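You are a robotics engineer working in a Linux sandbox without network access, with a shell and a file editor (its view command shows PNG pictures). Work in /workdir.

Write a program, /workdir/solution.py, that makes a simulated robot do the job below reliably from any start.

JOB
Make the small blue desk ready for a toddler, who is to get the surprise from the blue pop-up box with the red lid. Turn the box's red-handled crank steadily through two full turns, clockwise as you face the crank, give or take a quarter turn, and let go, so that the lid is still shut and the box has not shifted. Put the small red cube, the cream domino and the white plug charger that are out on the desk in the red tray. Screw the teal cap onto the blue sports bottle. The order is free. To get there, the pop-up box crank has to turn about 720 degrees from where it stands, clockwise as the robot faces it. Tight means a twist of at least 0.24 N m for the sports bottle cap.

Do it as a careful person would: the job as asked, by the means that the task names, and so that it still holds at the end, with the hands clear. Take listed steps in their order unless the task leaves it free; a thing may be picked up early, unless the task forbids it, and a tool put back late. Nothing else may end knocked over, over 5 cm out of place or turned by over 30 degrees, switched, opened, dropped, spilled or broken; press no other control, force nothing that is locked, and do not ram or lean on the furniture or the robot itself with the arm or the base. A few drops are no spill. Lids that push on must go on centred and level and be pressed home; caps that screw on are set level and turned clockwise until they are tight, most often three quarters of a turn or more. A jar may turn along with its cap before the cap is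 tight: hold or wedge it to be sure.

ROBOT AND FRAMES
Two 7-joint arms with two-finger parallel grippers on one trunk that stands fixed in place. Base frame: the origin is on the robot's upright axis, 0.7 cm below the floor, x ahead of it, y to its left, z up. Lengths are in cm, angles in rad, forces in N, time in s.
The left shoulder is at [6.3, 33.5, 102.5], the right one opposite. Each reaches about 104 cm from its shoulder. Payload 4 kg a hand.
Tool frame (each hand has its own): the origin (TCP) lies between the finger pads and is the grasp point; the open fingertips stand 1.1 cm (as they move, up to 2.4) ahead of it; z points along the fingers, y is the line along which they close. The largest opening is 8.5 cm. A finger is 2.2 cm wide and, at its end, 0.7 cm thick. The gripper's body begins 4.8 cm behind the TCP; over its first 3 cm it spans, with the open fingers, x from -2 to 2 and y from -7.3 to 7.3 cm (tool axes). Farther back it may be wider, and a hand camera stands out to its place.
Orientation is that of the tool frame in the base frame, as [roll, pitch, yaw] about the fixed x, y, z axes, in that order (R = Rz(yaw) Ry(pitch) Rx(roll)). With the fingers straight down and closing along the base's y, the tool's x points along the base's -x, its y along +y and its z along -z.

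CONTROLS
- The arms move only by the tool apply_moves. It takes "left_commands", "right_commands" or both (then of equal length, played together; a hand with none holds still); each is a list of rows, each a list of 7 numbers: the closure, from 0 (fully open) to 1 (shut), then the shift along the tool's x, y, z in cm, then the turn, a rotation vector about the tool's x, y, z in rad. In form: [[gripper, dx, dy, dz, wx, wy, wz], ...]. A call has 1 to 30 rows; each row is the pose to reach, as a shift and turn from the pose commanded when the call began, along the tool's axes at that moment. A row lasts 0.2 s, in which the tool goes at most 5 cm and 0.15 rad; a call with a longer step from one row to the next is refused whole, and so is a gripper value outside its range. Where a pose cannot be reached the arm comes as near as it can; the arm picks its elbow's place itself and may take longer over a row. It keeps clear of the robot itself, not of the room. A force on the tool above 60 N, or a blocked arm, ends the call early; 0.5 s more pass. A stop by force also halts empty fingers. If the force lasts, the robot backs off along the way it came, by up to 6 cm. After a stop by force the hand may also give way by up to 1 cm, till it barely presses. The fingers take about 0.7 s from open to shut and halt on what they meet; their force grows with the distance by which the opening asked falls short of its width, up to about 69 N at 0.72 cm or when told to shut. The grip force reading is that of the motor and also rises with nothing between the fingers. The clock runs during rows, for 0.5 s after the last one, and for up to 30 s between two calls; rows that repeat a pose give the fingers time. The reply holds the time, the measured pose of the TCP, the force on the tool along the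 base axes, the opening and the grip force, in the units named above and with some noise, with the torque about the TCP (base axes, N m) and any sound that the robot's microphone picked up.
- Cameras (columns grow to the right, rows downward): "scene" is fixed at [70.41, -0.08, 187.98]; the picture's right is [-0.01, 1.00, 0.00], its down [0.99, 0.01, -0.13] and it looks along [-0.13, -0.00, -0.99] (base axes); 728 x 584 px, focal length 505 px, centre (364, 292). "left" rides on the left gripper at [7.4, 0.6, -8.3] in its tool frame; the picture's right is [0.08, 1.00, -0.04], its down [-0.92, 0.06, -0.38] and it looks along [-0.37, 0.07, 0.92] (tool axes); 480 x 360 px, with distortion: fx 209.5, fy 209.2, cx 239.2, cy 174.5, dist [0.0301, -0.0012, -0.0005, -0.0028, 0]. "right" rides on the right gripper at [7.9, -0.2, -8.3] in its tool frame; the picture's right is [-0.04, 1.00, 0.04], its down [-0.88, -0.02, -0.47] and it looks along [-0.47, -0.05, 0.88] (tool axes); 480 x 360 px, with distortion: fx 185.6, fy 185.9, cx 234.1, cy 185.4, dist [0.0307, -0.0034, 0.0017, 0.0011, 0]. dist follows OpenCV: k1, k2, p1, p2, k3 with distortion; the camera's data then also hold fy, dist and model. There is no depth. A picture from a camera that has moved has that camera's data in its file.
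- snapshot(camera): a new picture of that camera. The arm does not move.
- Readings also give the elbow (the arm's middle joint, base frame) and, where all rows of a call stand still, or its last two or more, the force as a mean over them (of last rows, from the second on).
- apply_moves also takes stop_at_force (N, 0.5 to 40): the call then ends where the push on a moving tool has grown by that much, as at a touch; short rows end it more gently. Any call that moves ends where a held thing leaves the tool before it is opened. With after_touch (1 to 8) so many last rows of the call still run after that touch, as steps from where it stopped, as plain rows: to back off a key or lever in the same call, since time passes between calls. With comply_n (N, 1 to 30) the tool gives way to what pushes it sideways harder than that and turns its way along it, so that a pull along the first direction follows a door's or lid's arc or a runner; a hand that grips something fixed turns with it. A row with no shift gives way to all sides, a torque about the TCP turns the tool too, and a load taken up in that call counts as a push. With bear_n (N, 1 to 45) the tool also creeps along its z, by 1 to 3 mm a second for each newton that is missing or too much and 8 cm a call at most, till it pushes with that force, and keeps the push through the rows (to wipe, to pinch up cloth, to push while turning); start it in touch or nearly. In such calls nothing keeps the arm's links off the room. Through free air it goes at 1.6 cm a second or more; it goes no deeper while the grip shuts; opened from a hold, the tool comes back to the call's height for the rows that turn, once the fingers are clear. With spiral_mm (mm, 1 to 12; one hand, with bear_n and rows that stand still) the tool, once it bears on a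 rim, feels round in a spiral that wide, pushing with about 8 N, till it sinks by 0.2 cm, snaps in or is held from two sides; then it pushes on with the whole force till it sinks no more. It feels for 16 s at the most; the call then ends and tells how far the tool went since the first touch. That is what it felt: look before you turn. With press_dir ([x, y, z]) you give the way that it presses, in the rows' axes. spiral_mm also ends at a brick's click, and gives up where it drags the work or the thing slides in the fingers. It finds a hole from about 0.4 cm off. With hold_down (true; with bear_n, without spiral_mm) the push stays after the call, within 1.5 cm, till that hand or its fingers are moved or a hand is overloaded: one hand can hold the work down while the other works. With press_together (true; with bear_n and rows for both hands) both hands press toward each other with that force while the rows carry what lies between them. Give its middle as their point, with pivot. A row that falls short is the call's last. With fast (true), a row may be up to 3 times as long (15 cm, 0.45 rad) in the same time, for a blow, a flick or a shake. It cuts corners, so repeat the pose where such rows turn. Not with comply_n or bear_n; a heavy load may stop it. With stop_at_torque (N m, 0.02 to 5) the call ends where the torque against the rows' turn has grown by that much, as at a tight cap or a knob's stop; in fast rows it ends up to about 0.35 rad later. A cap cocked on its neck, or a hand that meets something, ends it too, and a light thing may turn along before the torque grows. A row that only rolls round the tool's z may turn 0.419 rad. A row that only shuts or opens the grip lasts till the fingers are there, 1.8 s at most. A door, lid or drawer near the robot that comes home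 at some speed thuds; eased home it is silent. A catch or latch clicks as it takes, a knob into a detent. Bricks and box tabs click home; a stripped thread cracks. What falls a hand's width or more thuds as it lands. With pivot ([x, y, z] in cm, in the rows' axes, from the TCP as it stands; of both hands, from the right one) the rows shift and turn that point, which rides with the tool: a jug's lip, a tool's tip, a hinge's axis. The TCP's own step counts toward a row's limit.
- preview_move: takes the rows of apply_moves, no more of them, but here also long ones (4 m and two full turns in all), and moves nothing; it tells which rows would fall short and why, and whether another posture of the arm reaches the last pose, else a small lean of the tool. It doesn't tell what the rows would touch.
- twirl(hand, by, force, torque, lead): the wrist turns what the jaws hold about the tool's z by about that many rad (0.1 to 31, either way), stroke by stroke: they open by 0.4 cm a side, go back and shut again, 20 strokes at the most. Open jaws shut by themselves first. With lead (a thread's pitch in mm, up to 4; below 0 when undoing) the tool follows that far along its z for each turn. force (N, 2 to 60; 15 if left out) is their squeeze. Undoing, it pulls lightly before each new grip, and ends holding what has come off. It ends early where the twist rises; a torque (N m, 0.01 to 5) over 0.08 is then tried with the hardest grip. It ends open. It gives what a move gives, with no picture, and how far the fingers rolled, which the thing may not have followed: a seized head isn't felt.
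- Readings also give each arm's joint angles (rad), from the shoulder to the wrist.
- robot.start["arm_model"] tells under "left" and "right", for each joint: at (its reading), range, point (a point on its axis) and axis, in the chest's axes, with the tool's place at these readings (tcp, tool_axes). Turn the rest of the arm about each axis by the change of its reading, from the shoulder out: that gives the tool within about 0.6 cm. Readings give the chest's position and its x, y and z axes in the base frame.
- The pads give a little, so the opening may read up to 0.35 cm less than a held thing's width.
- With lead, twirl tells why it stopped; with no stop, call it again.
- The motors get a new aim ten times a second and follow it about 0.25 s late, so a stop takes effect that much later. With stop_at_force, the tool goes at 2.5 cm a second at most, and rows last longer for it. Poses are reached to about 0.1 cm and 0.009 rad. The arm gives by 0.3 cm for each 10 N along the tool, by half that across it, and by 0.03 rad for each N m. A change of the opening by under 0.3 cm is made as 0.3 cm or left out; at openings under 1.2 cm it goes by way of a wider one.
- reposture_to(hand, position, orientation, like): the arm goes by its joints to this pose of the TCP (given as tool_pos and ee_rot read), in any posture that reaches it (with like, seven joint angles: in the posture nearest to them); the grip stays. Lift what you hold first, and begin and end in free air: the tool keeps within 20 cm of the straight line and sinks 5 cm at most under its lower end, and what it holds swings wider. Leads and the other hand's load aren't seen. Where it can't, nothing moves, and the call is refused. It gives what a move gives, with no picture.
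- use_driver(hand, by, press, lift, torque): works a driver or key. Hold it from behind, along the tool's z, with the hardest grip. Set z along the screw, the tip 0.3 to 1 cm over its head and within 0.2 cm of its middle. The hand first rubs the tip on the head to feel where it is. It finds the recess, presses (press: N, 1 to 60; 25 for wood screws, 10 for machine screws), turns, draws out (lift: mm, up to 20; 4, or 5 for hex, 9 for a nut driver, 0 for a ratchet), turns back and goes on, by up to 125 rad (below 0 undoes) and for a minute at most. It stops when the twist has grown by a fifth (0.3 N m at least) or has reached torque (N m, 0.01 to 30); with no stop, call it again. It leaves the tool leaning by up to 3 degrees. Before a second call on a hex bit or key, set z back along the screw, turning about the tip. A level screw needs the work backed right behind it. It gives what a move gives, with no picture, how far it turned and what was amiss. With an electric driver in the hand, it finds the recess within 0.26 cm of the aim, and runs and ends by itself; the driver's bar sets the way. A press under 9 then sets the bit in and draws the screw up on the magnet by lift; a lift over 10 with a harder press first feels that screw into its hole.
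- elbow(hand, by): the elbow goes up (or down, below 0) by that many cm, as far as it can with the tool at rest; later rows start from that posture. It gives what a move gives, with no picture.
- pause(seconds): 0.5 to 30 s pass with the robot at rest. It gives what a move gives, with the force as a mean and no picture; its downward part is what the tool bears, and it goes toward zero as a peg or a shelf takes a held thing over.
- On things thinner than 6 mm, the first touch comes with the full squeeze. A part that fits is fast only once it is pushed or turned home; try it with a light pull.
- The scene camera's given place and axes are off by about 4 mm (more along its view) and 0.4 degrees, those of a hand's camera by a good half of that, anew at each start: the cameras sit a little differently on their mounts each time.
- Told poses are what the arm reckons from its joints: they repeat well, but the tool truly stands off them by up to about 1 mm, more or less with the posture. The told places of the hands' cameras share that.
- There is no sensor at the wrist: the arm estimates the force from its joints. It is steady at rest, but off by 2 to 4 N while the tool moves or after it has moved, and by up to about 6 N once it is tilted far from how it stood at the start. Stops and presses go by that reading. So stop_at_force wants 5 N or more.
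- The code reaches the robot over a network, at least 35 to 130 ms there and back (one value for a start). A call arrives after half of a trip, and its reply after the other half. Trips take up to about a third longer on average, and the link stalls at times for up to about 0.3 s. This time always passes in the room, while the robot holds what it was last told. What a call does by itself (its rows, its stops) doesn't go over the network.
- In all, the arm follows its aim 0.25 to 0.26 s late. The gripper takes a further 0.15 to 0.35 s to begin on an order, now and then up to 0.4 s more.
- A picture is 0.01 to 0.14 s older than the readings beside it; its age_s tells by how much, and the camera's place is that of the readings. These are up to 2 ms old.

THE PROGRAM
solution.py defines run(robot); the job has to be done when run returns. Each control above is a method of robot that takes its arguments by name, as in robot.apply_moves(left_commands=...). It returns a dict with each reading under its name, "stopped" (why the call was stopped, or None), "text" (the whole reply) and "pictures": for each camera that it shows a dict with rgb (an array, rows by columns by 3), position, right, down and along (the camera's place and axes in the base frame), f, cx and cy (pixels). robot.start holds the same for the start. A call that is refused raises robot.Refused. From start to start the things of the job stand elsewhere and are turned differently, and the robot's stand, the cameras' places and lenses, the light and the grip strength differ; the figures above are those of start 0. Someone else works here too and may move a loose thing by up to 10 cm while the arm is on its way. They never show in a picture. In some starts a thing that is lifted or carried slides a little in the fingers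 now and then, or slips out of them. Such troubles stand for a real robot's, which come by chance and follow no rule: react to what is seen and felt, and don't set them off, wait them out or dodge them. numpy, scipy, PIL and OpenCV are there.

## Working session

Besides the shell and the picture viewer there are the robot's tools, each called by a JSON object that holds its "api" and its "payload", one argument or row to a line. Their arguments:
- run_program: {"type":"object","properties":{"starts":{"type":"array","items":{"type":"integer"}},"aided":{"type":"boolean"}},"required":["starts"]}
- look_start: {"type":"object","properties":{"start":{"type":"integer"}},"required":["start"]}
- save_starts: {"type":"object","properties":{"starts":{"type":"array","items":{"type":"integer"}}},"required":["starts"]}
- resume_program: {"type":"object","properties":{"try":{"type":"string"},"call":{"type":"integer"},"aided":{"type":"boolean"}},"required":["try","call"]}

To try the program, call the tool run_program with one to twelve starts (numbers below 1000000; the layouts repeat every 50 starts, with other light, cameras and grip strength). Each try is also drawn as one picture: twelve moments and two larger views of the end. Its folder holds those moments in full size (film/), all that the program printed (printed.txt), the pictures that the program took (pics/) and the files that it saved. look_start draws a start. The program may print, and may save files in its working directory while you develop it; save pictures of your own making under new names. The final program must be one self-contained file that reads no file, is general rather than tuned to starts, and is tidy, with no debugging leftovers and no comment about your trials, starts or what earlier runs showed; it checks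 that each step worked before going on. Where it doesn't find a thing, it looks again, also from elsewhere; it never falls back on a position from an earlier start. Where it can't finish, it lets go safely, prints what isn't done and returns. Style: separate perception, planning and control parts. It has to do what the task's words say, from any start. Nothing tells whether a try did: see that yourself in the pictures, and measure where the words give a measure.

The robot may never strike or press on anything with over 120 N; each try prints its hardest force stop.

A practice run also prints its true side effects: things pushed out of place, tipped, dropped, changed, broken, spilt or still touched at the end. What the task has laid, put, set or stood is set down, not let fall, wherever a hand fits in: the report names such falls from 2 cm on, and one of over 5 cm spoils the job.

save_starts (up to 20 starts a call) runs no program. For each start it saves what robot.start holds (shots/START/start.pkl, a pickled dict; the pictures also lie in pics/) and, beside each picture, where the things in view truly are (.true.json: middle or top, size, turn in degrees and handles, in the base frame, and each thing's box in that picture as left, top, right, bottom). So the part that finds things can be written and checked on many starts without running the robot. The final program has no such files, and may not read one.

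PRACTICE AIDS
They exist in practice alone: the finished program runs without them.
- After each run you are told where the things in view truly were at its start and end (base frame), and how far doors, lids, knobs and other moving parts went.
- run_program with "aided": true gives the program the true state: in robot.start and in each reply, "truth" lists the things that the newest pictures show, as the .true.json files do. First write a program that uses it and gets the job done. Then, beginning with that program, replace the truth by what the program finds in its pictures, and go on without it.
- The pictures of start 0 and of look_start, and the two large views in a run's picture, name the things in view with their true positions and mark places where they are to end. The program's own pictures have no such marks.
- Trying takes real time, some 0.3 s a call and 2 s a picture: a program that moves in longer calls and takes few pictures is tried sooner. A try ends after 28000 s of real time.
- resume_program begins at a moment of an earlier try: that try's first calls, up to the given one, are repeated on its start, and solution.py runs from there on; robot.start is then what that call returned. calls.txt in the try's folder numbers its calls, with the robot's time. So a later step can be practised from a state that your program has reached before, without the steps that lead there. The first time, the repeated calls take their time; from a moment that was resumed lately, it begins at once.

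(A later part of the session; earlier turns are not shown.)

View /workdir/v/m0.png

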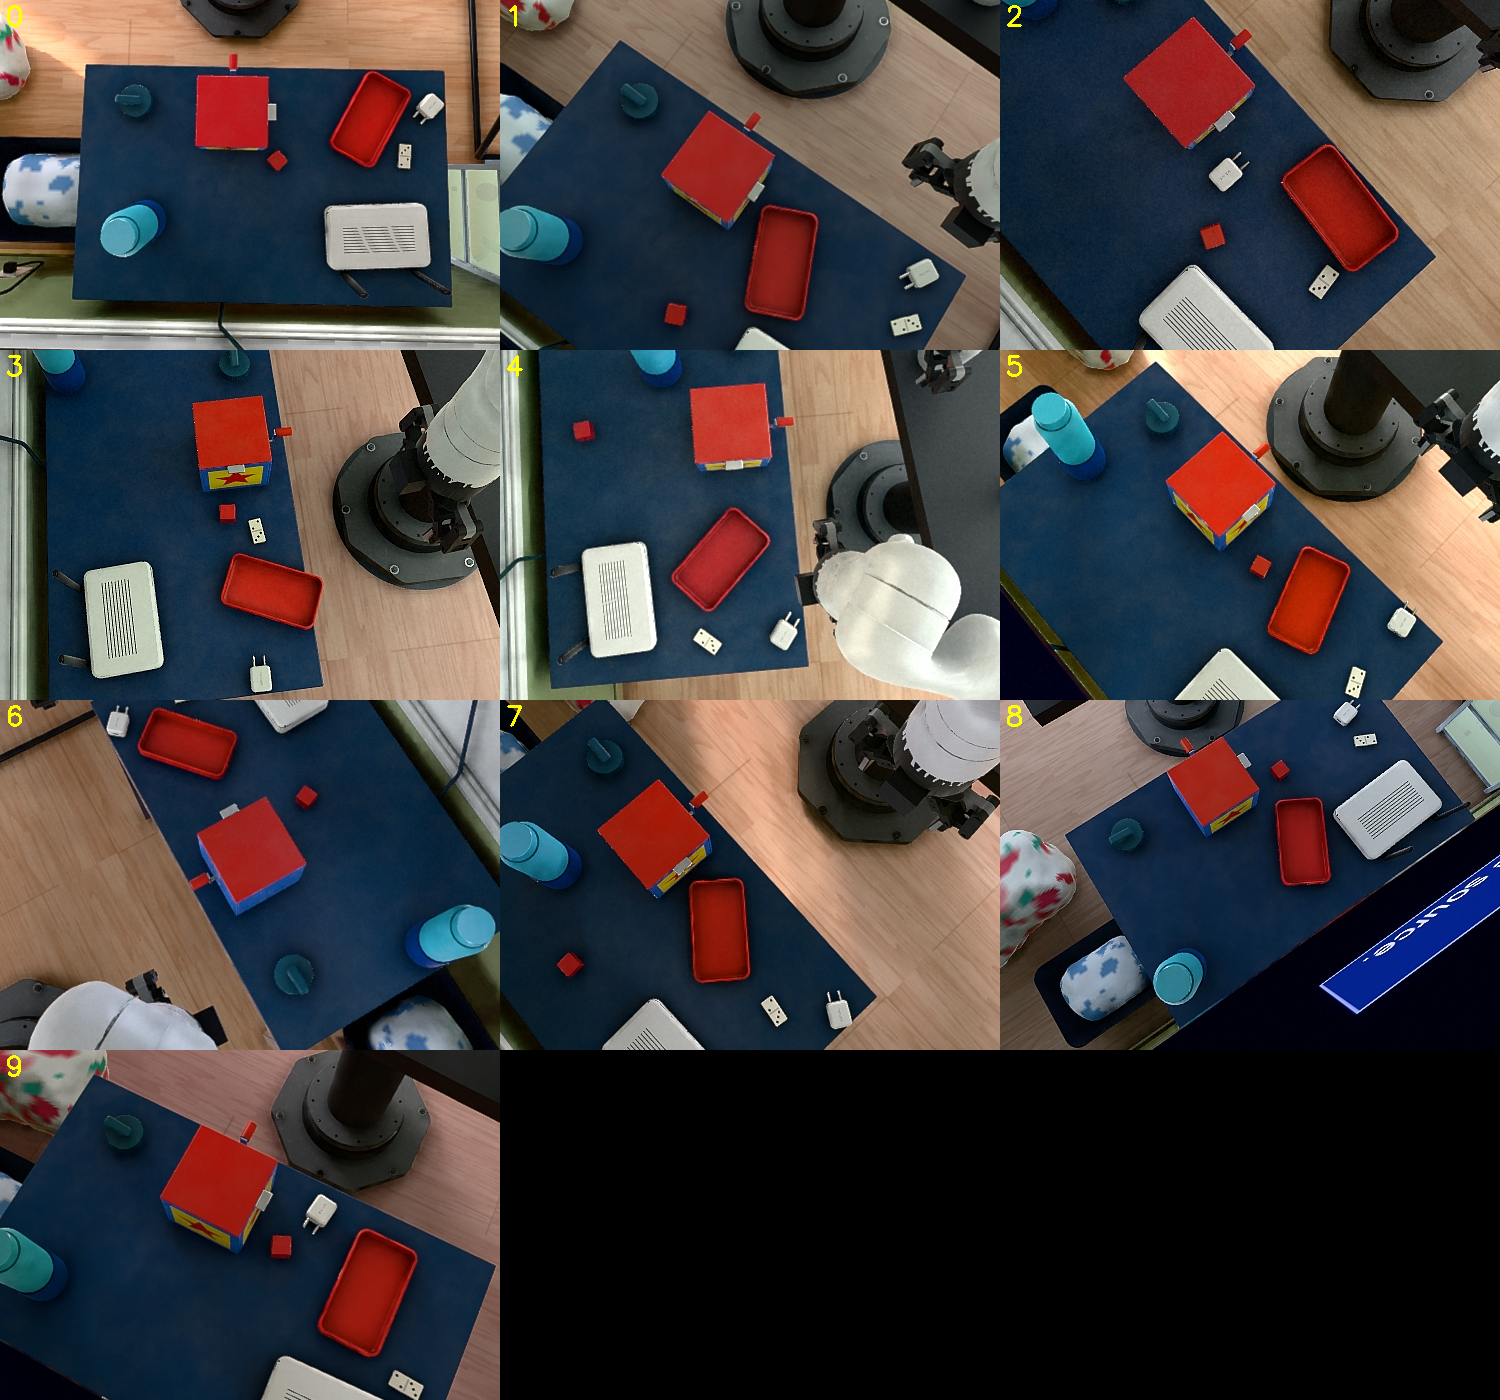

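View /workdir/v/m1.png

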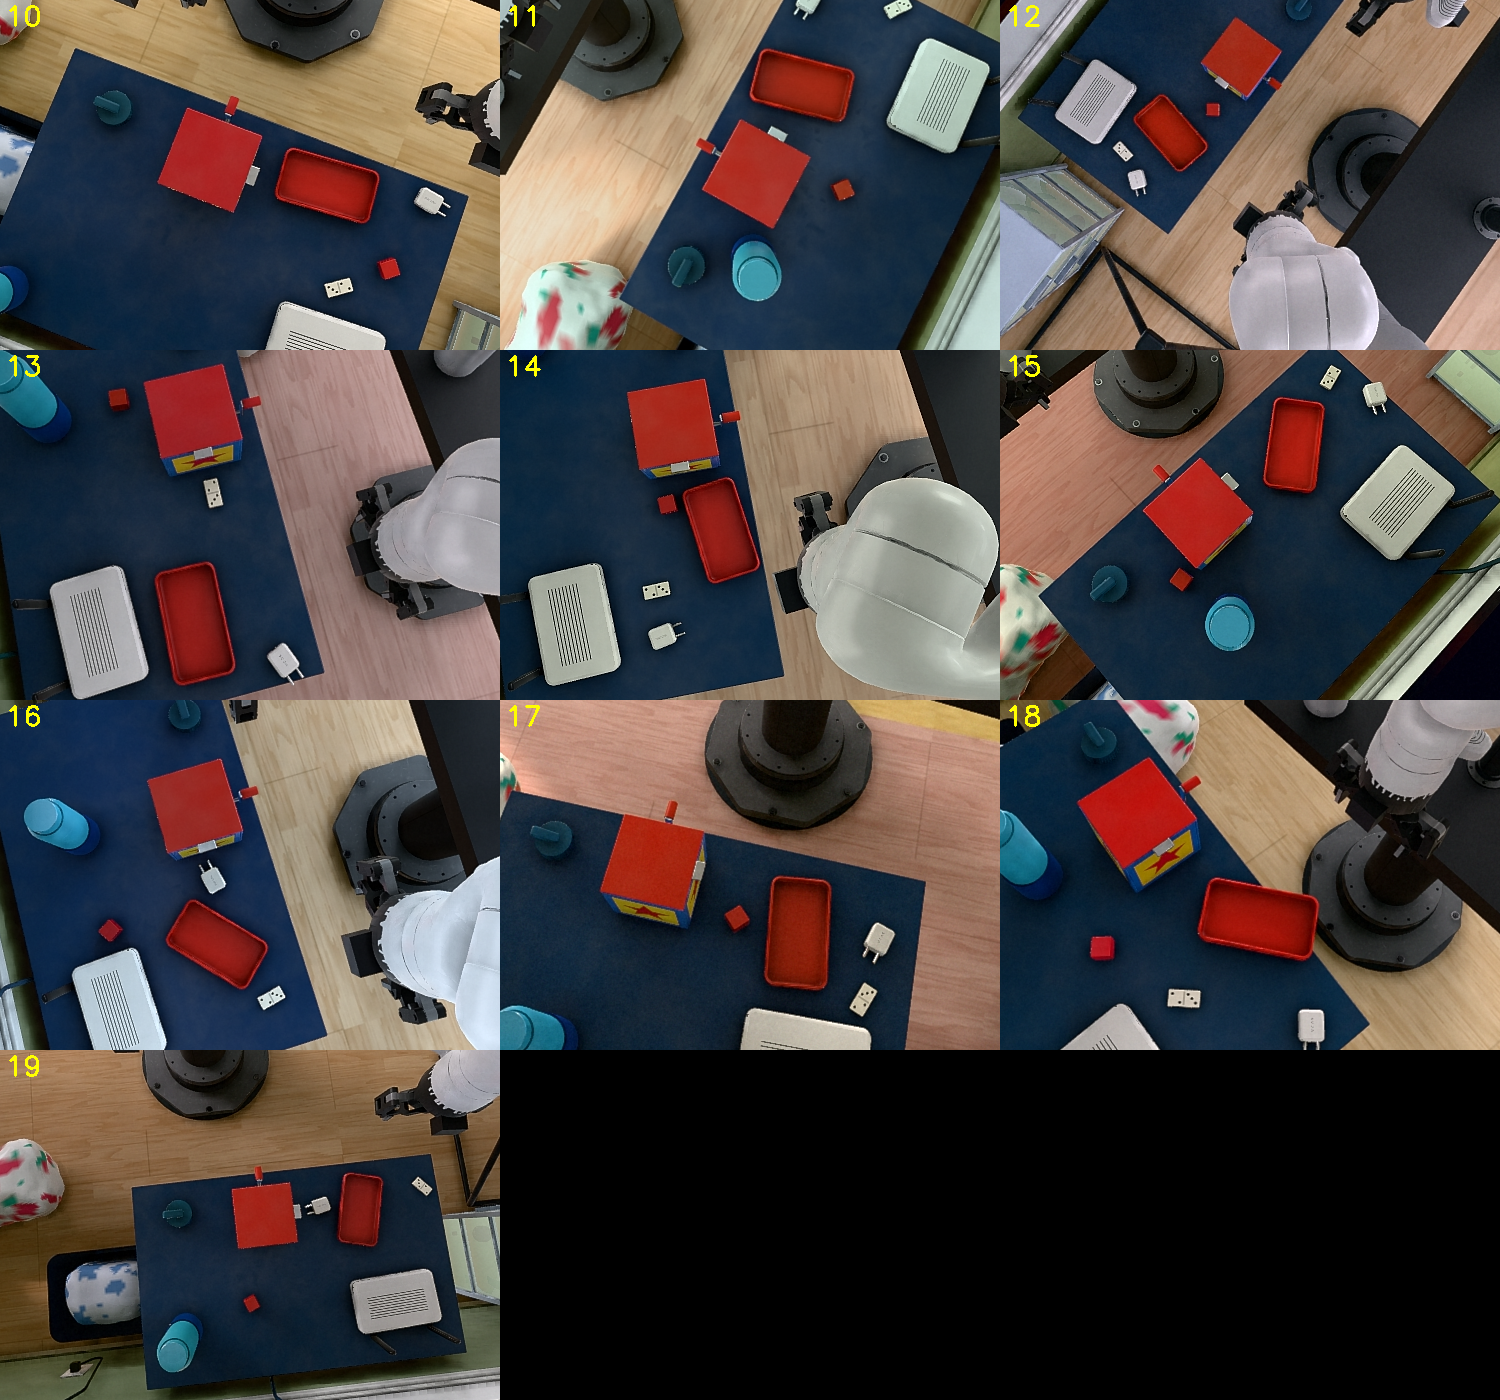

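```bash
cd /workdir; cat > tab.py <<'E'
import json,pickle,sys,glob,numpy as np
def truth(s):
    T={}
    for c in ['left','right','scene']:
        for t in json.load(open(f'shots/{s}/pics/000_{c}.true.json'))['things']:
            T[t['name']+('_top' if 'top' in t else '')]=t
    return T
if __name__=='__main__':
    S=sorted(int(p.split('/')[1]) for p in glob.glob('shots/*'))
    if len(sys.argv)>1: S=[s for s in S if int(sys.argv[1])<=s<=int(sys.argv[2])]
    names=set()
    for s in S: names|=set(truth(s))
    for n in sorted(names):
        print(n)
        for s in S:
            t=truth(s).get(n)
            if t: print('  ',s,' '.join(f'{v}' for k,v in t.items() if k not in('name','box','moves','shut_open')))
            else: print('  ',s,None)
    for s in S:
        d=pickle.load(open(f'shots/{s}/start.pkl','rb')); p=d['pictures']['scene']
        print(s,p['position'],p['along'],p['f'],p['rgb'].shape,p.get('dist'),d['left_tool_pos'],d['right_tool_pos'],d['chest position'])
E
python3 tab.py
```

```text
cube block
   0 [69.3, 8.8, 78.2] [3.2, 3.2, 3.2] -135.0 0 [76.6, 79.8]
   1 [81.6, 26.9, 68.3] [2.8, 2.8, 2.8] 119.0 0 [66.9, 69.7]
   2 [73.4, -4.1, 77.1] [3.1, 3.1, 3.1] -28.0 0 [75.6, 78.7]
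   3 [58.5, 9.4, 69.8] [2.8, 2.8, 2.8] 169.0 0 [68.4, 71.2]
   4 [84.5, -28.4, 78.8] [3.2, 3.2, 3.2] -88.0 0 [77.2, 80.4]
   5 [57.7, 25.6, 70.2] [2.7, 2.7, 2.7] 113.0 0 [68.9, 71.6]
   6 [77.8, 19.9, 68.3] [2.7, 2.7, 2.7] 28.0 0 [66.9, 69.6]
   7 [87.3, -9.8, 69.1] [2.7, 2.7, 2.7] -180.0 0 [67.7, 70.4]
   8 [61.8, -3.6, 78.2] [3.2, 3.2, 3.2] 5.0 0 [76.6, 79.8]
   9 [61.4, 4.7, 76.9] [3.1, 3.1, 3.1] 118.0 0 [75.4, 78.5]
   10 [64.2, 33.4, 69.0] [2.6, 2.6, 2.6] -140.0 0 [67.6, 70.3]
   11 [78.7, -17.6, 76.9] [3.2, 3.2, 3.2] 49.0 0 [75.4, 78.5]
   12 [57.2, 17.3, 68.0] [2.8, 2.8, 2.8] -54.0 0 [66.6, 69.4]
   13 [74.6, -40.6, 79.2] [3.2, 3.2, 3.2] 84.0 0 [77.6, 80.8]
   14 [61.9, -16.6, 68.9] [2.7, 2.7, 2.7] 88.0 0 [67.6, 70.3]
   15 [68.3, -35.1, 76.2] [3.2, 3.2, 3.2] -167.0 0 [74.7, 77.8]
   16 [78.4, 6.1, 68.6] [2.6, 2.6, 2.6] 125.0 0 [67.3, 69.9]
   17 [66.4, 5.9, 68.9] [2.8, 2.8, 2.8] 141.0 0 [67.5, 70.3]
   18 [70.7, -23.5, 77.3] [3.2, 3.2, 3.2] -132.0 0 [75.7, 78.9]
   19 [81.5, 13.2, 67.2] [2.6, 2.6, 2.6] 27.0 0 [65.9, 68.5]
domino
   0 [67.8, 36.6, 77.0] [5.1, 2.5, 0.8] 175.0 0 [76.6, 77.4]
   1 [60.0, 55.8, 67.2] [4.5, 2.2, 0.7] 143.0 0 [66.9, 67.6]
   2 [66.6, 13.9, 76.0] [5.0, 2.5, 0.8] 6.0 0 [75.6, 76.4]
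   3 [53.9, 13.5, 68.8] [4.4, 2.2, 0.7] 91.0 0 [68.4, 69.1]
   4 [66.1, 17.8, 77.6] [5.2, 2.6, 0.9] 135.0 0 [77.2, 78.1]
   5 [56.9, 49.7, 69.2] [4.3, 2.2, 0.7] 31.0 0 [68.9, 69.6]
   6 [66.8, 47.1, 67.3] [4.3, 2.1, 0.7] -9.0 0 [66.9, 67.7]
   7 [69.7, 18.9, 68.1] [4.3, 2.2, 0.7] 78.0 0 [67.7, 68.4]
   8 [66.3, 18.1, 77.0] [5.1, 2.6, 0.9] -115.0 0 [76.6, 77.4]
   9 [70.3, 32.6, 75.8] [5.0, 2.5, 0.8] 91.0 0 [75.4, 76.2]
   10 [70.1, 27.2, 68.0] [4.2, 2.1, 0.7] -53.0 0 [67.6, 68.4]
   11 [73.1, 20.4, 75.8] [5.1, 2.5, 0.8] 54.0 0 [75.4, 76.2]
   12 [68.2, 37.6, 67.0] [4.5, 2.2, 0.7] -9.0 0 [66.6, 67.3]
   13 [62.0, -18.4, 78.0] [5.1, 2.6, 0.9] 87.0 0 [77.6, 78.4]
   14 [67.4, -3.6, 68.0] [4.2, 2.1, 0.7] 176.0 0 [67.6, 68.3]
   15 [56.6, 15.9, 75.1] [5.1, 2.5, 0.8] -72.0 0 [74.7, 75.5]
   16 [54.6, 23.6, 67.7] [4.2, 2.1, 0.7] -166.0 0 [67.3, 68.0]
   17 [71.8, 28.0, 67.9] [4.5, 2.3, 0.8] 164.0 0 [67.5, 68.3]
   18 [66.1, -8.4, 76.2] [5.1, 2.6, 0.9] 134.0 0 [75.7, 76.6]
   19 [56.8, 53.1, 66.3] [4.2, 2.1, 0.7] -134.0 0 [65.9, 66.6]
domino tray
   0 [59.9, 28.9, 77.9] [19.1, 10.6, 2.7] -28.0 0 [76.6, 79.2]
   1 [64.8, 34.7, 68.0] [16.7, 9.3, 2.3] -152.0 0 [66.9, 69.2]
   2 [56.1, 7.6, 76.9] [18.8, 10.5, 2.6] 80.0 0 [75.6, 78.2]
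   3 [53.8, 24.7, 69.6] [16.6, 9.2, 2.3] 151.0 0 [68.4, 70.7]
   4 [60.7, 2.2, 78.6] [19.4, 10.8, 2.7] -141.0 0 [77.2, 79.9]
   5 [54.5, 34.9, 70.0] [16.2, 9.0, 2.2] -153.0 0 [68.9, 71.1]
   6 [63.3, 37.7, 68.1] [16.1, 8.9, 2.2] 136.0 0 [66.9, 69.2]
   7 [66.6, 3.7, 68.8] [16.2, 9.0, 2.3] -132.0 0 [67.7, 70.0]
   8 [78.2, -8.7, 77.9] [19.3, 10.7, 2.7] 151.0 0 [76.6, 79.2]
   9 [60.5, 20.7, 76.7] [18.9, 10.5, 2.6] -176.0 0 [75.4, 78.0]
   10 [55.5, 19.3, 68.7] [15.9, 8.8, 2.2] 96.0 0 [67.6, 69.8]
   11 [62.8, -3.0, 76.7] [18.9, 10.5, 2.6] 12.0 0 [75.4, 78.0]
   12 [61.8, 27.3, 67.8] [16.7, 9.3, 2.3] 168.0 0 [66.6, 68.9]
   13 [71.2, 3.0, 78.9] [19.3, 10.7, 2.7] -93.0 0 [77.6, 80.2]
   14 [54.6, -10.2, 68.7] [15.9, 8.9, 2.2] 92.0 0 [67.6, 69.8]
   15 [62.6, -0.4, 76.0] [19.0, 10.6, 2.6] 130.0 0 [74.7, 77.3]
   16 [61.3, 12.7, 68.4] [15.8, 8.8, 2.2] -45.0 0 [67.3, 69.5]
   17 [65.2, 15.7, 68.7] [17.0, 9.4, 2.4] -167.0 0 [67.5, 69.9]
   18 [48.4, -9.3, 77.1] [19.2, 10.7, 2.7] 125.0 0 [75.7, 78.4]
   19 [61.7, 38.2, 67.0] [15.6, 8.7, 2.2] 170.0 0 [65.9, 68.1]
domino tray_top
   0 [59.9, 28.9, 77.0] [18.3, 9.8] -28.0
   1 [64.8, 34.7, 67.2] [16.0, 8.5] -152.0
   2 [56.1, 7.6, 76.0] [18.0, 9.6] 80.0
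   3 [53.8, 24.7, 68.8] [15.9, 8.5] 151.0
   4 [60.7, 2.2, 77.6] [18.6, 9.9] -141.0
   5 [54.5, 34.9, 69.2] [15.5, 8.3] -153.0
   6 [63.3, 37.7, 67.3] [15.3, 8.2] 136.0
   7 [66.6, 3.7, 68.1] [15.5, 8.3] -132.0
   8 [78.2, -8.7, 77.0] [18.4, 9.9] 151.0
   9 [60.5, 20.7, 75.8] [18.0, 9.6] -176.0
   10 [55.5, 19.3, 68.0] [15.2, 8.1] 96.0
   11 [62.8, -3.0, 75.8] [18.1, 9.7] 12.0
   12 [61.8, 27.3, 67.0] [16.0, 8.5] 168.0
   13 [71.2, 3.0, 78.0] [18.4, 9.9] -93.0
   14 [54.6, -10.2, 68.0] [15.2, 8.1] 92.0
   15 [62.6, -0.4, 75.1] [18.2, 9.7] 130.0
   16 [61.3, 12.7, 67.7] [15.1, 8.1] -45.0
   17 [65.2, 15.7, 67.9] [16.2, 8.7] -167.0
   18 [48.4, -9.3, 76.2] [18.3, 9.8] 125.0
   19 [61.7, 38.2, 66.3] [14.9, 8.0] 170.0
plug charger
   0 [57.6, 41.5, 77.9] [6.6, 3.8, 2.5] -42.0 0 [76.6, 79.1]
   1 [52.8, 52.9, 68.0] [5.7, 3.3, 2.2] -26.0 0 [66.9, 69.1]
   2 [63.9, -9.3, 76.8] [6.5, 3.8, 2.5] 175.0 0 [75.6, 78.1]
   3 [58.9, 37.5, 69.5] [5.7, 3.3, 2.2] -97.0 0 [68.4, 70.6]
   4 [50.3, 18.2, 78.5] [6.7, 3.9, 2.6] -132.0 0 [77.2, 79.8]
   5 [43.9, 47.0, 70.0] [5.6, 3.2, 2.2] -163.0 0 [68.9, 71.0]
   6 [53.9, 47.2, 68.0] [5.5, 3.2, 2.1] 55.0 0 [66.9, 69.1]
   7 [62.4, 25.9, 68.8] [5.6, 3.2, 2.2] -123.0 0 [67.7, 69.9]
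   8 [58.2, 18.7, 77.9] [6.6, 3.9, 2.6] 104.0 0 [76.6, 79.1]
   9 [53.3, 7.5, 76.6] [6.5, 3.8, 2.5] -4.0 0 [75.4, 77.9]
   10 [51.6, 36.6, 68.7] [5.5, 3.2, 2.1] 82.0 0 [67.6, 69.8]
   11 [56.4, 12.5, 76.6] [6.5, 3.8, 2.5] -94.0 0 [75.4, 77.9]
   12 [60.9, 41.1, 67.7] [5.8, 3.3, 2.2] 142.0 0 [66.6, 68.8]
   13 [57.8, 14.4, 78.8] [6.6, 3.9, 2.6] 111.0 0 [77.6, 80.1]
   14 [67.4, 3.5, 68.7] [5.5, 3.2, 2.1] -174.0 0 [67.6, 69.7]
   15 [66.6, 19.5, 75.9] [6.5, 3.8, 2.5] -28.0 0 [74.7, 77.2]
   16 [59.6, 1.4, 68.4] [5.4, 3.2, 2.1] -75.0 0 [67.3, 69.4]
   17 [63.1, 27.9, 68.6] [5.8, 3.4, 2.3] -12.0 0 [67.5, 69.8]
   18 [54.9, 9.2, 77.0] [6.6, 3.8, 2.6] 45.0 0 [75.7, 78.3]
   19 [60.9, 28.7, 67.0] [5.4, 3.1, 2.1] -72.0 0 [65.9, 68.0]
pop-up box
   0 [60.2, -0.9, 83.5] [13.8, 13.8, 13.8] 180.0 0 [76.6, 90.4]
   1 [60.7, 18.4, 73.0] [12.2, 12.2, 12.2] -176.0 0 [66.9, 79.1]
   2 [58.5, -22.5, 82.4] [13.6, 13.6, 13.6] 175.0 0 [75.6, 89.2]
   3 [55.4, -1.6, 74.6] [12.4, 12.4, 12.4] 175.0 0 [68.4, 80.8]
   4 [54.5, -22.5, 84.2] [14.0, 14.0, 14.0] 175.0 0 [77.2, 91.2]
   5 [56.0, 12.3, 75.2] [12.6, 12.6, 12.6] -174.0 0 [68.9, 81.5]
   6 [64.1, 13.1, 73.0] [12.1, 12.1, 12.1] -175.0 0 [66.9, 79.1]
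   7 None
   8 [58.6, -19.6, 83.5] [13.9, 13.9, 13.9] -179.0 0 [76.6, 90.5]
   9 [59.6, -8.1, 82.2] [13.6, 13.6, 13.6] -176.0 0 [75.4, 89.0]
   10 [59.4, 0.6, 73.7] [12.2, 12.2, 12.2] -179.0 0 [67.6, 79.8]
   11 None
   12 [58.3, 4.9, 72.7] [12.2, 12.2, 12.2] 180.0 0 [66.6, 78.8]
   13 None
   14 [57.2, -27.1, 73.7] [12.1, 12.1, 12.1] 174.0 0 [67.6, 79.7]
   15 [62.1, -24.7, 81.5] [13.7, 13.7, 13.7] -177.0 0 [74.7, 88.4]
   16 [59.2, -9.2, 73.4] [12.2, 12.2, 12.2] -177.0 0 [67.3, 79.5]
   17 None
   18 None
   19 [62.8, 16.0, 71.9] [12.0, 12.0, 12.0] -175.0 0 [65.9, 77.9]
pop-up box crank
   0 [50.6, -0.9, 86.8] [[49.8, -0.9, 87.7]] [1.0, 0.0, 0.0] [53.3, -0.9, 84.0] 0.0
   1 [52.3, 17.8, 75.9] [[51.6, 17.8, 76.7]] [1.0, 0.07, 0.0] [54.6, 18.0, 73.4] 0.0
   2 [49.1, -21.7, 85.7] [[48.3, -21.6, 86.6]] [1.0, -0.09, 0.0] [51.7, -21.9, 82.9] 0.0
   3 [46.8, -0.9, 77.7] [[46.1, -0.8, 78.5]] [1.0, -0.09, 0.0] [49.2, -1.1, 75.1] 0.0
   4 [44.8, -21.7, 87.6] [[43.9, -21.6, 88.5]] [1.0, -0.09, 0.0] [47.5, -21.9, 84.8] 0.0
   5 [47.3, 11.4, 78.2] [[46.5, 11.3, 79.0]] [0.99, 0.11, 0.0] [49.7, 11.6, 75.7] 0.0
   6 [55.7, 12.4, 76.0] [[55.0, 12.3, 76.7]] [1.0, 0.09, 0.0] [58.0, 12.6, 73.5] 0.0
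   7 [55.1, -12.3, 76.8] [[54.4, -12.2, 77.6]] [1.0, -0.08, 0.0] [57.5, -12.5, 74.3] 0.0
   8 [48.9, -19.7, 86.9] [[48.1, -19.7, 87.8]] [1.0, 0.01, 0.0] [51.6, -19.6, 84.1] 0.0
   9 [50.2, -8.8, 85.5] [[49.4, -8.8, 86.4]] [1.0, 0.07, 0.0] [52.8, -8.6, 82.7] 0.0
   10 [50.9, 0.3, 76.7] [[50.2, 0.3, 77.5]] [1.0, 0.03, 0.0] [53.3, 0.4, 74.2] 0.0
   11 [52.8, -22.4, 85.5] [[52.0, -22.3, 86.4]] [1.0, -0.03, 0.0] [55.5, -22.4, 82.7] 0.0
   12 [49.8, 5.0, 75.7] [[49.1, 5.0, 76.4]] [1.0, -0.01, 0.0] [52.2, 5.0, 73.1] 0.0
   13 [52.2, -30.1, 87.9] [[51.4, -30.1, 88.8]] [1.0, -0.03, 0.0] [54.9, -30.2, 85.1] 0.0
   14 [48.8, -26.3, 76.6] [[48.1, -26.2, 77.4]] [1.0, -0.1, 0.0] [51.2, -26.5, 74.1] 0.0
   15 [52.6, -25.2, 84.9] [[51.8, -25.2, 85.7]] [1.0, 0.05, 0.0] [55.3, -25.0, 82.0] 0.0
   16 [50.8, -9.6, 76.4] [[50.0, -9.7, 77.1]] [1.0, 0.05, 0.0] [53.1, -9.5, 73.9] 0.0
   17 [56.1, -8.6, 76.7] [[55.4, -8.6, 77.5]] [1.0, 0.1, 0.0] [58.5, -8.3, 74.1] 0.0
   18 [43.4, -32.3, 86.0] [[42.6, -32.2, 86.9]] [0.99, -0.12, 0.0] [46.1, -32.6, 83.2] 0.0
   19 [54.5, 15.3, 74.9] [[53.8, 15.2, 75.6]] [1.0, 0.09, 0.0] [56.8, 15.5, 72.4] 0.0
pop-up box lid
   0 [60.2, -0.7, 90.7] [[60.2, 6.9, 90.8]] [1.0, 0.0, 0.0] [60.2, -8.0, 90.7] 0.5
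   1 [60.7, 18.6, 79.4] [[60.2, 25.4, 79.4]] [1.0, 0.07, 0.0] [61.2, 12.2, 79.3] 0.5
   2 [58.5, -22.3, 89.5] [[59.2, -14.8, 89.6]] [1.0, -0.09, 0.0] [57.9, -29.5, 89.5] 0.5
   3 [55.4, -1.5, 81.2] [[56.1, 5.4, 81.2]] [1.0, -0.09, 0.0] [54.8, -8.0, 81.1] 0.5
   4 [54.5, -22.3, 91.6] [[55.2, -14.6, 91.7]] [1.0, -0.09, 0.0] [53.8, -29.8, 91.6] 0.5
   5 [56.0, 12.5, 81.8] [[55.2, 19.4, 81.9]] [0.99, 0.11, 0.0] [56.7, 5.8, 81.8] 0.5
   6 [64.1, 13.3, 79.4] [[63.5, 20.0, 79.5]] [1.0, 0.09, 0.0] [64.6, 6.9, 79.3] 0.5
   7 [63.6, -12.8, 80.2] [[64.1, -6.0, 80.3]] [1.0, -0.08, 0.0] [63.1, -19.2, 80.2] 0.5
   8 [58.6, -19.4, 90.9] [[58.4, -11.6, 90.9]] [1.0, 0.01, 0.0] [58.7, -26.7, 90.8] 0.5
   9 [59.6, -8.0, 89.4] [[59.1, -0.4, 89.4]] [1.0, 0.07, 0.0] [60.1, -15.2, 89.3] 0.5
   10 [59.4, 0.7, 80.2] [[59.2, 7.5, 80.2]] [1.0, 0.03, 0.0] [59.6, -5.7, 80.1] 0.5
   11 [62.3, -22.4, 89.4] [[62.5, -14.8, 89.5]] [1.0, -0.03, 0.0] [62.1, -29.7, 89.4] 0.5
   12 [58.3, 5.1, 79.1] [[58.3, 11.9, 79.2]] [1.0, -0.01, 0.0] [58.3, -1.3, 79.0] 0.5
   13 [61.9, -30.2, 91.9] [[62.1, -22.5, 91.9]] [1.0, -0.03, 0.0] [61.6, -37.6, 91.8] 0.5
   14 [57.2, -26.9, 80.1] [[57.9, -20.2, 80.1]] [1.0, -0.1, 0.0] [56.6, -33.3, 80.0] 0.5
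   15 [62.1, -24.5, 88.7] [[61.8, -16.9, 88.8]] [1.0, 0.05, 0.0] [62.5, -31.8, 88.7] 0.5
   16 [59.2, -9.1, 79.8] [[58.9, -2.3, 79.9]] [1.0, 0.05, 0.0] [59.5, -15.5, 79.8] 0.5
   17 [64.6, -7.6, 80.2] [[63.9, -0.7, 80.2]] [1.0, 0.1, 0.0] [65.3, -14.1, 80.1] 0.5
   18 [53.0, -33.2, 90.0] [[53.9, -25.6, 90.0]] [0.99, -0.12, 0.0] [52.1, -40.5, 89.9] 0.5
   19 [62.8, 16.2, 78.3] [[62.2, 22.8, 78.3]] [1.0, 0.09, 0.0] [63.3, 9.9, 78.2] 0.5
sports bottle
   0 [82.4, -19.0, 90.2] [8.5, 8.5, 27.3] -172.0 0 [76.6, 103.8]
   1 [85.1, 4.9, 78.9] [7.5, 7.5, 24.1] 47.0 0 [66.9, 90.9]
   2 [65.3, -52.4, 88.0] [7.7, 7.7, 24.9] 175.0 0 [75.6, 100.5]
   3 [84.1, -25.2, 80.2] [7.3, 7.3, 23.6] 74.0 0 [68.4, 92.0]
   4 [66.5, -39.3, 91.1] [8.6, 8.6, 27.7] 128.0 0 [77.2, 104.9]
   5 [71.2, -9.4, 81.1] [7.6, 7.6, 24.4] 54.0 0 [68.9, 93.3]
   6 [84.7, -10.4, 78.7] [7.3, 7.3, 23.4] 171.0 0 [66.9, 90.4]
   7 [77.9, -23.0, 79.6] [7.4, 7.4, 23.9] 142.0 0 [67.7, 91.6]
   8 [87.5, -45.0, 90.3] [8.5, 8.5, 27.5] -44.0 0 [76.6, 104.1]
   9 [86.0, -26.8, 88.1] [7.9, 7.9, 25.6] 13.0 0 [75.4, 100.9]
   10 [90.6, -22.7, 78.8] [6.9, 6.9, 22.4] 32.0 0 [67.6, 90.0]
   11 [69.1, -36.6, 88.7] [8.3, 8.3, 26.7] 67.0 0 [75.4, 102.1]
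   12 [80.1, -15.5, 78.2] [7.2, 7.2, 23.2] -167.0 0 [66.6, 89.8]
   13 [88.5, -40.3, 91.3] [8.5, 8.5, 27.5] 3.0 0 [77.6, 105.1]
   14 [77.9, -50.7, 79.2] [7.2, 7.2, 23.1] 78.0 0 [67.6, 90.7]
   15 [79.5, -32.3, 87.9] [8.2, 8.2, 26.5] 57.0 0 [74.7, 101.2]
   16 [80.2, -11.2, 78.5] [6.9, 6.9, 22.3] -175.0 0 [67.3, 89.7]
   17 [92.5, -14.0, 79.4] [7.4, 7.4, 23.8] -122.0 0 [67.5, 91.3]
   18 [71.2, -40.9, 88.8] [8.1, 8.1, 26.1] 167.0 0 [75.7, 101.8]
   19 [86.9, -1.3, 77.6] [7.3, 7.3, 23.4] -8.0 0 [65.9, 89.3]
sports bottle cap
   0 [57.0, -22.4, 79.4] [7.6, 7.0, 5.7] -90.0 0 [76.6, 82.3]
   1 [59.3, -0.7, 69.4] [6.8, 6.2, 5.0] -86.0 0 [66.9, 71.9]
   2 [53.6, -43.3, 78.2] [7.0, 6.4, 5.2] -95.0 0 [75.6, 80.8]
   3 [50.8, -20.7, 70.9] [6.6, 6.0, 4.9] -95.0 0 [68.4, 73.3]
   4 None
   5 [55.2, -7.5, 71.4] [6.8, 6.2, 5.1] -84.0 0 [68.9, 74.0]
   6 [62.9, -5.9, 69.4] [6.6, 6.0, 4.9] -85.0 0 [66.9, 71.8]
   7 None
   8 None
   9 [57.9, -29.5, 78.0] [7.2, 6.5, 5.4] -86.0 0 [75.4, 80.7]
   10 [57.1, -18.5, 70.0] [6.3, 5.7, 4.7] -89.0 0 [67.6, 72.3]
   11 None
   12 [55.4, -14.0, 69.0] [6.5, 5.9, 4.9] -90.0 0 [66.6, 71.5]
   13 None
   14 [52.6, -45.6, 70.0] [6.5, 5.9, 4.8] -96.0 0 [67.6, 72.4]
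   15 [60.0, -46.2, 77.4] [7.4, 6.8, 5.5] -87.0 0 [74.7, 80.2]
   16 [57.3, -28.3, 69.6] [6.3, 5.7, 4.7] -87.0 0 [67.3, 72.0]
   17 None
   18 None
   19 None
0 [ 7.0410e+01 -8.0000e-02  1.8798e+02] [-0.1266 -0.0016 -0.992 ] 505.0 (584, 728, 3) None [32.18, 19.6, 119.09] [36.71, -8.25, 115.03] [-0.01, -0.01, 102.48]
1 [ 72.74  31.5  172.08] [-0.2158 -0.1775 -0.9602] 625.3 (584, 728, 3) None [51.15, 44.09, 104.57] [37.57, 1.61, 105.47] [-0.0, -0.02, 102.5]
2 [ 61.92 -10.83 184.96] [-0.0581 -0.0551 -0.9968] 662.1 (584, 728, 3) None [37.04, 6.61, 117.58] [36.92, -27.37, 116.04] [0.01, 0.01, 102.47]
3 [ 63.91  39.99 179.88] [-0.0761 -0.3503 -0.9335] 623.2 (584, 728, 3) None [39.25, 24.02, 114.16] [44.45, -11.91, 105.82] [-0.01, -0.01, 102.47]
4 [ 57.02  -4.07 190.2 ] [-0.0228 -0.1333 -0.9908] 539.5 (584, 728, 3) None [45.72, 4.55, 116.05] [30.37, -22.3, 124.48] [-0.01, -0.0, 102.48]
5 [ 71.76  36.2  174.02] [-0.2115 -0.2725 -0.9386] 598.6 (584, 728, 3) None [41.13, 35.53, 113.62] [37.57, -1.22, 104.47] [-0.01, 0.01, 102.49]
6 [ 51.58  -8.26 174.98] [ 0.1288  0.2863 -0.9495] 653.9 (584, 728, 3) None [46.57, 36.36, 108.65] [45.3, -7.83, 104.97] [0.0, 0.01, 102.48]
7 [ 69.55   9.9  172.83] [-0.1913 -0.1837 -0.9642] 621.8 (584, 728, 3) None [44.88, 10.11, 112.35] [40.54, -21.72, 113.81] [0.02, 0.0, 102.48]
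8 [ 84.42 -32.07 190.82] [-0.1926  0.1261 -0.9731] 500.9 (584, 728, 3) None [45.81, 4.28, 115.31] [34.97, -29.85, 121.13] [-0.0, 0.0, 102.5]
9 [ 84.27   9.42 185.79] [-0.292  -0.174  -0.9405] 648.5 (584, 728, 3) None [34.47, 15.11, 120.0] [40.88, -20.92, 114.2] [-0.01, -0.0, 102.48]
10 [ 64.08   6.9  183.21] [-0.1411 -0.0579 -0.9883] 691.7 (584, 728, 3) None [46.72, 27.77, 108.4] [44.43, -11.83, 107.14] [0.0, -0.01, 102.48]
11 [ 60.13 -24.51 187.44] [-0.061   0.1184 -0.9911] 573.2 (584, 728, 3) None [37.11, 6.17, 113.31] [30.99, -21.34, 123.58] [0.01, -0.01, 102.48]
12 [ 49.31  18.3  179.24] [ 0.041  -0.0545 -0.9977] 477.9 (584, 728, 3) None [38.06, 25.74, 111.81] [45.03, -9.33, 110.36] [0.02, 0.01, 102.47]
13 [ 64.94   1.95 186.95] [-0.0703 -0.2435 -0.9673] 592.1 (584, 728, 3) None [45.98, 1.33, 116.27] [35.27, -29.51, 119.28] [-0.01, -0.02, 102.48]
14 [ 54.46  -4.83 180.17] [-0.0429 -0.1535 -0.9872] 674.3 (584, 728, 3) None [45.99, -1.18, 114.95] [45.5, -43.59, 106.35] [0.01, 0.01, 102.46]
15 [ 75.36 -27.63 176.96] [-0.184   0.1592 -0.9699] 506.9 (584, 728, 3) None [45.38, 7.52, 112.35] [40.24, -36.54, 112.39] [0.0, -0.01, 102.47]
16 [ 57.27   8.09 167.78] [-0.0455 -0.1806 -0.9825] 569.8 (584, 728, 3) None [43.8, 13.97, 109.95] [51.0, -18.66, 104.53] [-0.02, 0.0, 102.48]
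17 [ 88.58  12.32 173.42] [-0.3655 -0.1241 -0.9225] 664.6 (584, 728, 3) None [39.86, 23.0, 114.52] [42.44, -17.86, 112.94] [0.01, 0.01, 102.48]
18 [ 67.65   4.08 177.84] [-0.2746 -0.2935 -0.9157] 596.4 (584, 728, 3) None [37.42, -3.74, 113.12] [34.31, -42.14, 121.53] [0.0, 0.01, 102.47]
19 [ 65.59  10.38 176.14] [-0.1586  0.0056 -0.9873] 477.0 (584, 728, 3) None [48.59, 37.97, 105.25] [37.49, -3.2, 109.06] [0.0, -0.0, 102.49]
```

```bash
cd /workdir; mkdir -p dev; cat > dev/lib0.py <<'E'
import numpy as np, cv2, pickle
from scipy.spatial.transform import Rotation as Rot
np.set_printoptions(precision=3,suppress=True,linewidth=200)
def tool_R(az,tilt,roll=0.0):
    # fingers lean from straight down toward azimuth az by tilt; camera on the outer/upper side
    return Rot.from_euler('z',az).as_matrix()@Rot.from_euler('y',-tilt).as_matrix()@np.diag([1.,-1,-1])@Rot.from_euler('z',roll).as_matrix()
class Bot:
    def __init__(s,robot):
        s.r=robot; s.last=robot.start; s.g={'left':0.,'right':0.}; s.truth={}; s.note(robot.start); s.n=0
    def note(s,rep):
        if 'left_tool_pos' in rep: s.last=rep
        for t in rep.get('truth',[]) or []:
            s.truth[t['name']+('_top' if 'top' in t else '')]=t
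        return rep
    def pose(s,h):
        return np.array(s.last[h+'_tool_pos']),Rot.from_euler('xyz',s.last[h+'_ee_rot']).as_matrix()
    def show(s,h,tag=''):
        l=s.last
        print(tag,'t',l['clock'],'p',l[h+'_tool_pos'],'r',l[h+'_ee_rot'],'F',l[h+'_wrist_force'],'T',l[h+'_ft_torque'],'w',l[h+'_gripper_width'],'gf',l[h+'_grasp_force'],'stop',l.get('stopped'),[ (k,l[k]) for k in l if 'sound' in k or 'heard' in k])
    def rows(s,h,poses,g=None):
        p0,R0=s.pose(h)
        if g is not None: s.g[h]=g
        return [[s.g[h],*map(float,R0.T@(p-p0)),*map(float,Rot.from_matrix(R0.T@R).as_rotvec())] for p,R in poses]
    def play(s,h,poses,g=None,**k):
        return s.note(s.r.apply_moves(**{h+'_commands':s.rows(h,poses,g)},**k))
    def move(s,h,p,R=None,g=None,step=4.,turn=.13,**k):
        p=np.array(p,float)
        while True:
            p0,R0=s.pose(h)
            if R is None: R=R0
            w=Rot.from_matrix(R0.T@R).as_rotvec()
            n=int(max(1,np.ceil(np.linalg.norm(p-p0)/step),np.ceil(np.linalg.norm(w)/turn)))
            P=[(p0+(p-p0)*i/n,R0@Rot.from_rotvec(w*i/n).as_matrix()) for i in range(1,n+1)]
            rep=s.play(h,P[:30],g,**k)
            if n<=30 or rep['stopped'] or np.linalg.norm(s.pose(h)[0]-P[29][0])>3: return rep
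    def grip(s,h,w):
        s.g[h]=float(np.clip(1-w/8.5,0,1))
        return s.note(s.r.apply_moves(**{h+'_commands':[[s.g[h],0,0,0,0,0,0]]}))
    def repo(s,h,p,R,**k):
        return s.note(s.r.reposture_to(hand=h,position=list(map(float,p)),orientation=list(map(float,Rot.from_matrix(R).as_euler('xyz'))),**k))
    def snap(s,c,name=None):
        rep=s.note(s.r.snapshot(camera=c)); return rep['pictures'][c]
E
cat > dev/e1.py <<'E'
def run(robot):
    b=Bot(robot); print(robot.start['truth']); T=b.truth; h='right'
    d=np.radians
    rep=b.repo(h,[45,-25,112],tool_R(0,0)); print(rep['text'], list(rep), list(rep['pictures']))
    rep=b.move(h,[55,-22,100],tool_R(0,d(25))); print(rep['text'], list(rep), list(rep['pictures']))
    rep=robot.snapshot(camera=h); print(rep['text'], list(rep))
    b.move(h,[57,-22.4,86],tool_R(0,d(20))); b.show(h); b.snap(h)
    b.move(h,[48,-22.4,81],tool_R(0,d(60))); b.show(h); b.snap(h)
    b.move(h,[55,-22,100],tool_R(0,d(70))); b.show(h)
    b.move(h,[68,-20,98],tool_R(0,d(95))); b.show(h); b.snap(h)
    b.move(h,[76,-20,108],tool_R(0,d(70))); b.show(h); b.snap(h)
    b.move(h,[50,-10,102],tool_R(0,d(40))); b.show(h)
    b.move(h,[44,-1,89],tool_R(0,d(45))); b.show(h); b.snap(h)
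    b.move(h,[46,-9,88],tool_R(d(60),d(60))); b.show(h); b.snap(h)
    print(robot.preview_move(right_commands=[[0,0,0,80,0,0,0]]))
E
cat dev/lib0.py dev/e1.py > solution.py
```

```text
(no output)
```

{"api": "run_program", "payload": {
  "starts": [0],
  "aided": true
}}

```text
start 0: the program ran to its end; ended at 25 s after 18 calls; force stops 0; side effects: none; picture: runs/002_start0/film.png
truly, at the start (base frame, cm): pop-up box crank middle [50.6, -0.9, 86.8], turned to 0.0 degrees (shut 0.0, open 360.0); cube block middle [69.3, 8.8, 78.2], turned -135.0 degrees; domino tray middle [59.9, 28.9, 77.9], turned -28.0 degrees; domino middle [67.8, 36.6, 77.0], turned 175.0 degrees; domino tray top [59.9, 28.9, 77.0], turned -28.0 degrees; plug charger middle [57.6, 41.5, 77.9], turned -42.0 degrees; sports bottle middle [82.4, -19.0, 90.2], turned -172.0 degrees; pop-up box lid middle [60.2, -0.7, 90.7], turned to 0.5 degrees (shut 0.0, open 115.0); pop-up box middle [60.2, -0.9, 83.5], turned 180.0 degrees; sports bottle cap middle [57.0, -22.4, 79.4], turned -90.0 degrees
truly, at the end (base frame, cm): pop-up box crank middle [50.6, -0.9, 86.8], turned to 0.0 degrees (shut 0.0, open 360.0); cube block middle [69.3, 8.8, 78.2], turned -135.0 degrees; domino tray middle [59.9, 28.9, 77.9], turned -28.0 degrees; domino middle [67.8, 36.6, 77.0], turned 175.0 degrees; domino tray top [59.9, 28.9, 77.0], turned -28.0 degrees; plug charger middle [57.6, 41.5, 77.9], turned -42.0 degrees; sports bottle middle [82.4, -19.0, 90.2], turned -172.0 degrees; pop-up box lid middle [60.2, -0.7, 90.7], turned to 0.5 degrees (shut 0.0, open 115.0); pop-up box middle [60.2, -0.9, 83.5], turned 180.0 degrees; sports bottle cap middle [57.0, -22.4,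 79.4], turned -90.0 degrees; small desk drawer middle [64.3, 6.0, 64.9], slid to 0.0 (shut 0.0, open 31.8); small desk middle [73.9, 6.0, 38.6], turned -90.0 degrees
truly, parts that move: pop-up box crank turns from 0 (shut) to 360 (open) degrees: 0 at the start, 0 to 0 on the way, 0 at the end; pop-up box lid turns from 0 (shut) to 115 (open) degrees: 0.5 at the start, 0.5 to 0.5 on the way, 0.5 at the end; small desk drawer slides from 0 (shut) to 318 (open) mm: 0 at the start, 0 to 0 on the way, 0 at the end
53 gf 0.0 stop None []
 t 21.2 p [49.96, -9.96, 102.08] r [-3.141, -0.698, -0.005] F [0.6, -0.2, 0.2] T [-0.15, 0.23, -0.06] w 8.53 gf 0.0 stop None []
 t 22.8 p [43.96, -0.88, 88.99] r [3.138, -0.785, 0.001] F [-0.5, 0.0, -1.1] T [-0.1, -0.13, 0.07] w 8.53 gf 0.0 stop None []
 t 25.3 p [45.18, -5.41, 88.47] r [-3.079, -0.93, 0.541] F [-0.8, 2.1, -1.1] T [-0.43, -0.21, -0.29] w 8.53 gf 0.1 stop None []
{'stopped': None, 'text': 'right hand would fall short: row 1 (row 1: the arm is stretched; short by 24.6 cm and 0.0 rad; no clear posture reaches the last pose from here)', 'right hand would fall short': 'row 1 (row 1: the arm is stretched; short by 24.6 cm and 0.0 rad; no clear posture reaches the last pose from here)', 'truth': [{'name': 'pop-up box crank', 'centre': [50.6, -0.9, 86.8], 'handles': [[49.8, -0.9, 87.7]], 'moves': 'turns', 'axis': [1.0, 0.0, 0.0], 'pivot': [53.3, -0.9, 84.0], 'now': 0.0, 'shut_open': [0.0, 360.0]}, {'name': 'cube block', 'centre': [69.3, 8.8, 78.2], 'size': [3.2, 3.2, 3.2], 'yaw': -135.0, 'tilt': 0, 'foot_top_z': [76.6, 79.8]}, {'name': 'domino tray', 'centre': [59.9, 28.9, 77.9], 'size': [19.1, 10.6, 2.7], 'yaw': -28.0, 'tilt': 0, 'foot_top_z': [76.6, 79.2]}, {'name': 'domino', 'centre': [67.8, 36.6, 77.0], 'size': [5.1, 2.5, 0.8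], 'yaw': 175.0, 'tilt': 0, 'foot_top_z': [76.6, 77.4]}, {'name': 'domino tray', 'top': [59.9, 28.9, 77.0], 'size': [18.3, 9.8], 'yaw': -28.0}, {'name': 'plug charger', 'centre': [57.6, 41.5, 77.9], 'size': [6.6, 3.8, 2.5], 'yaw': -42.0, 'tilt': 0, 'foot_top_z': [76.6, 79.1]}, {'name': 'sports bottle', 'centre': [82.4, -19.0, 90.2], 'size': [8.5, 8.5, 27.3], 'yaw': -172.0, 'tilt': 0, 'foot_top_z': [76.6, 103.8]}, {'name': 'pop-up box lid', 'centre': [60.2, -0.7, 90.7], 'handles': [[60.2, 6.9, 90.8]], 'moves': 'turns', 'axis': [1.0, 0.0, 0.0], 'pivot': [60.2, -8.0, 90.7], 'now': 0.5, 'shut_open': [0.0, 115.0]}, {'name': 'pop-up box', 'centre': [60.2, -0.9, 83.5], 'size': [13.8, 13.8, 13.8], 'yaw': 180.0, 'tilt': 0, 'foot_top_z': [76.6, 90.4]}, {'name': 'sports bottle cap', 'centre': [57.0, -22.4, 79.4], 'size': [7.6, 7.0, 5.7], 'yaw': -90.0, 'tilt': 0, 'foot_top_z': [76.6, 82.3]}, {'name': 'small desk drawer', 'centre': [64.3, 6.0, 64.9], 'handles': [[49.0, 6.0, 59.9]], 'moves': 'slides', 'axis': [-1.0, 0.0, 0.0], 'now': 0.0, 'shut_open': [0.0, 31.8]}, {'name': 'small desk', 'centre': [73.9, 6.0, 38.6], 'size': [80.6, 50.9, 75.9], 'yaw': -90.0, 'tilt': 0, 'foot_top_z': [0.7, 76.6]}], 'pictures': {}}
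```

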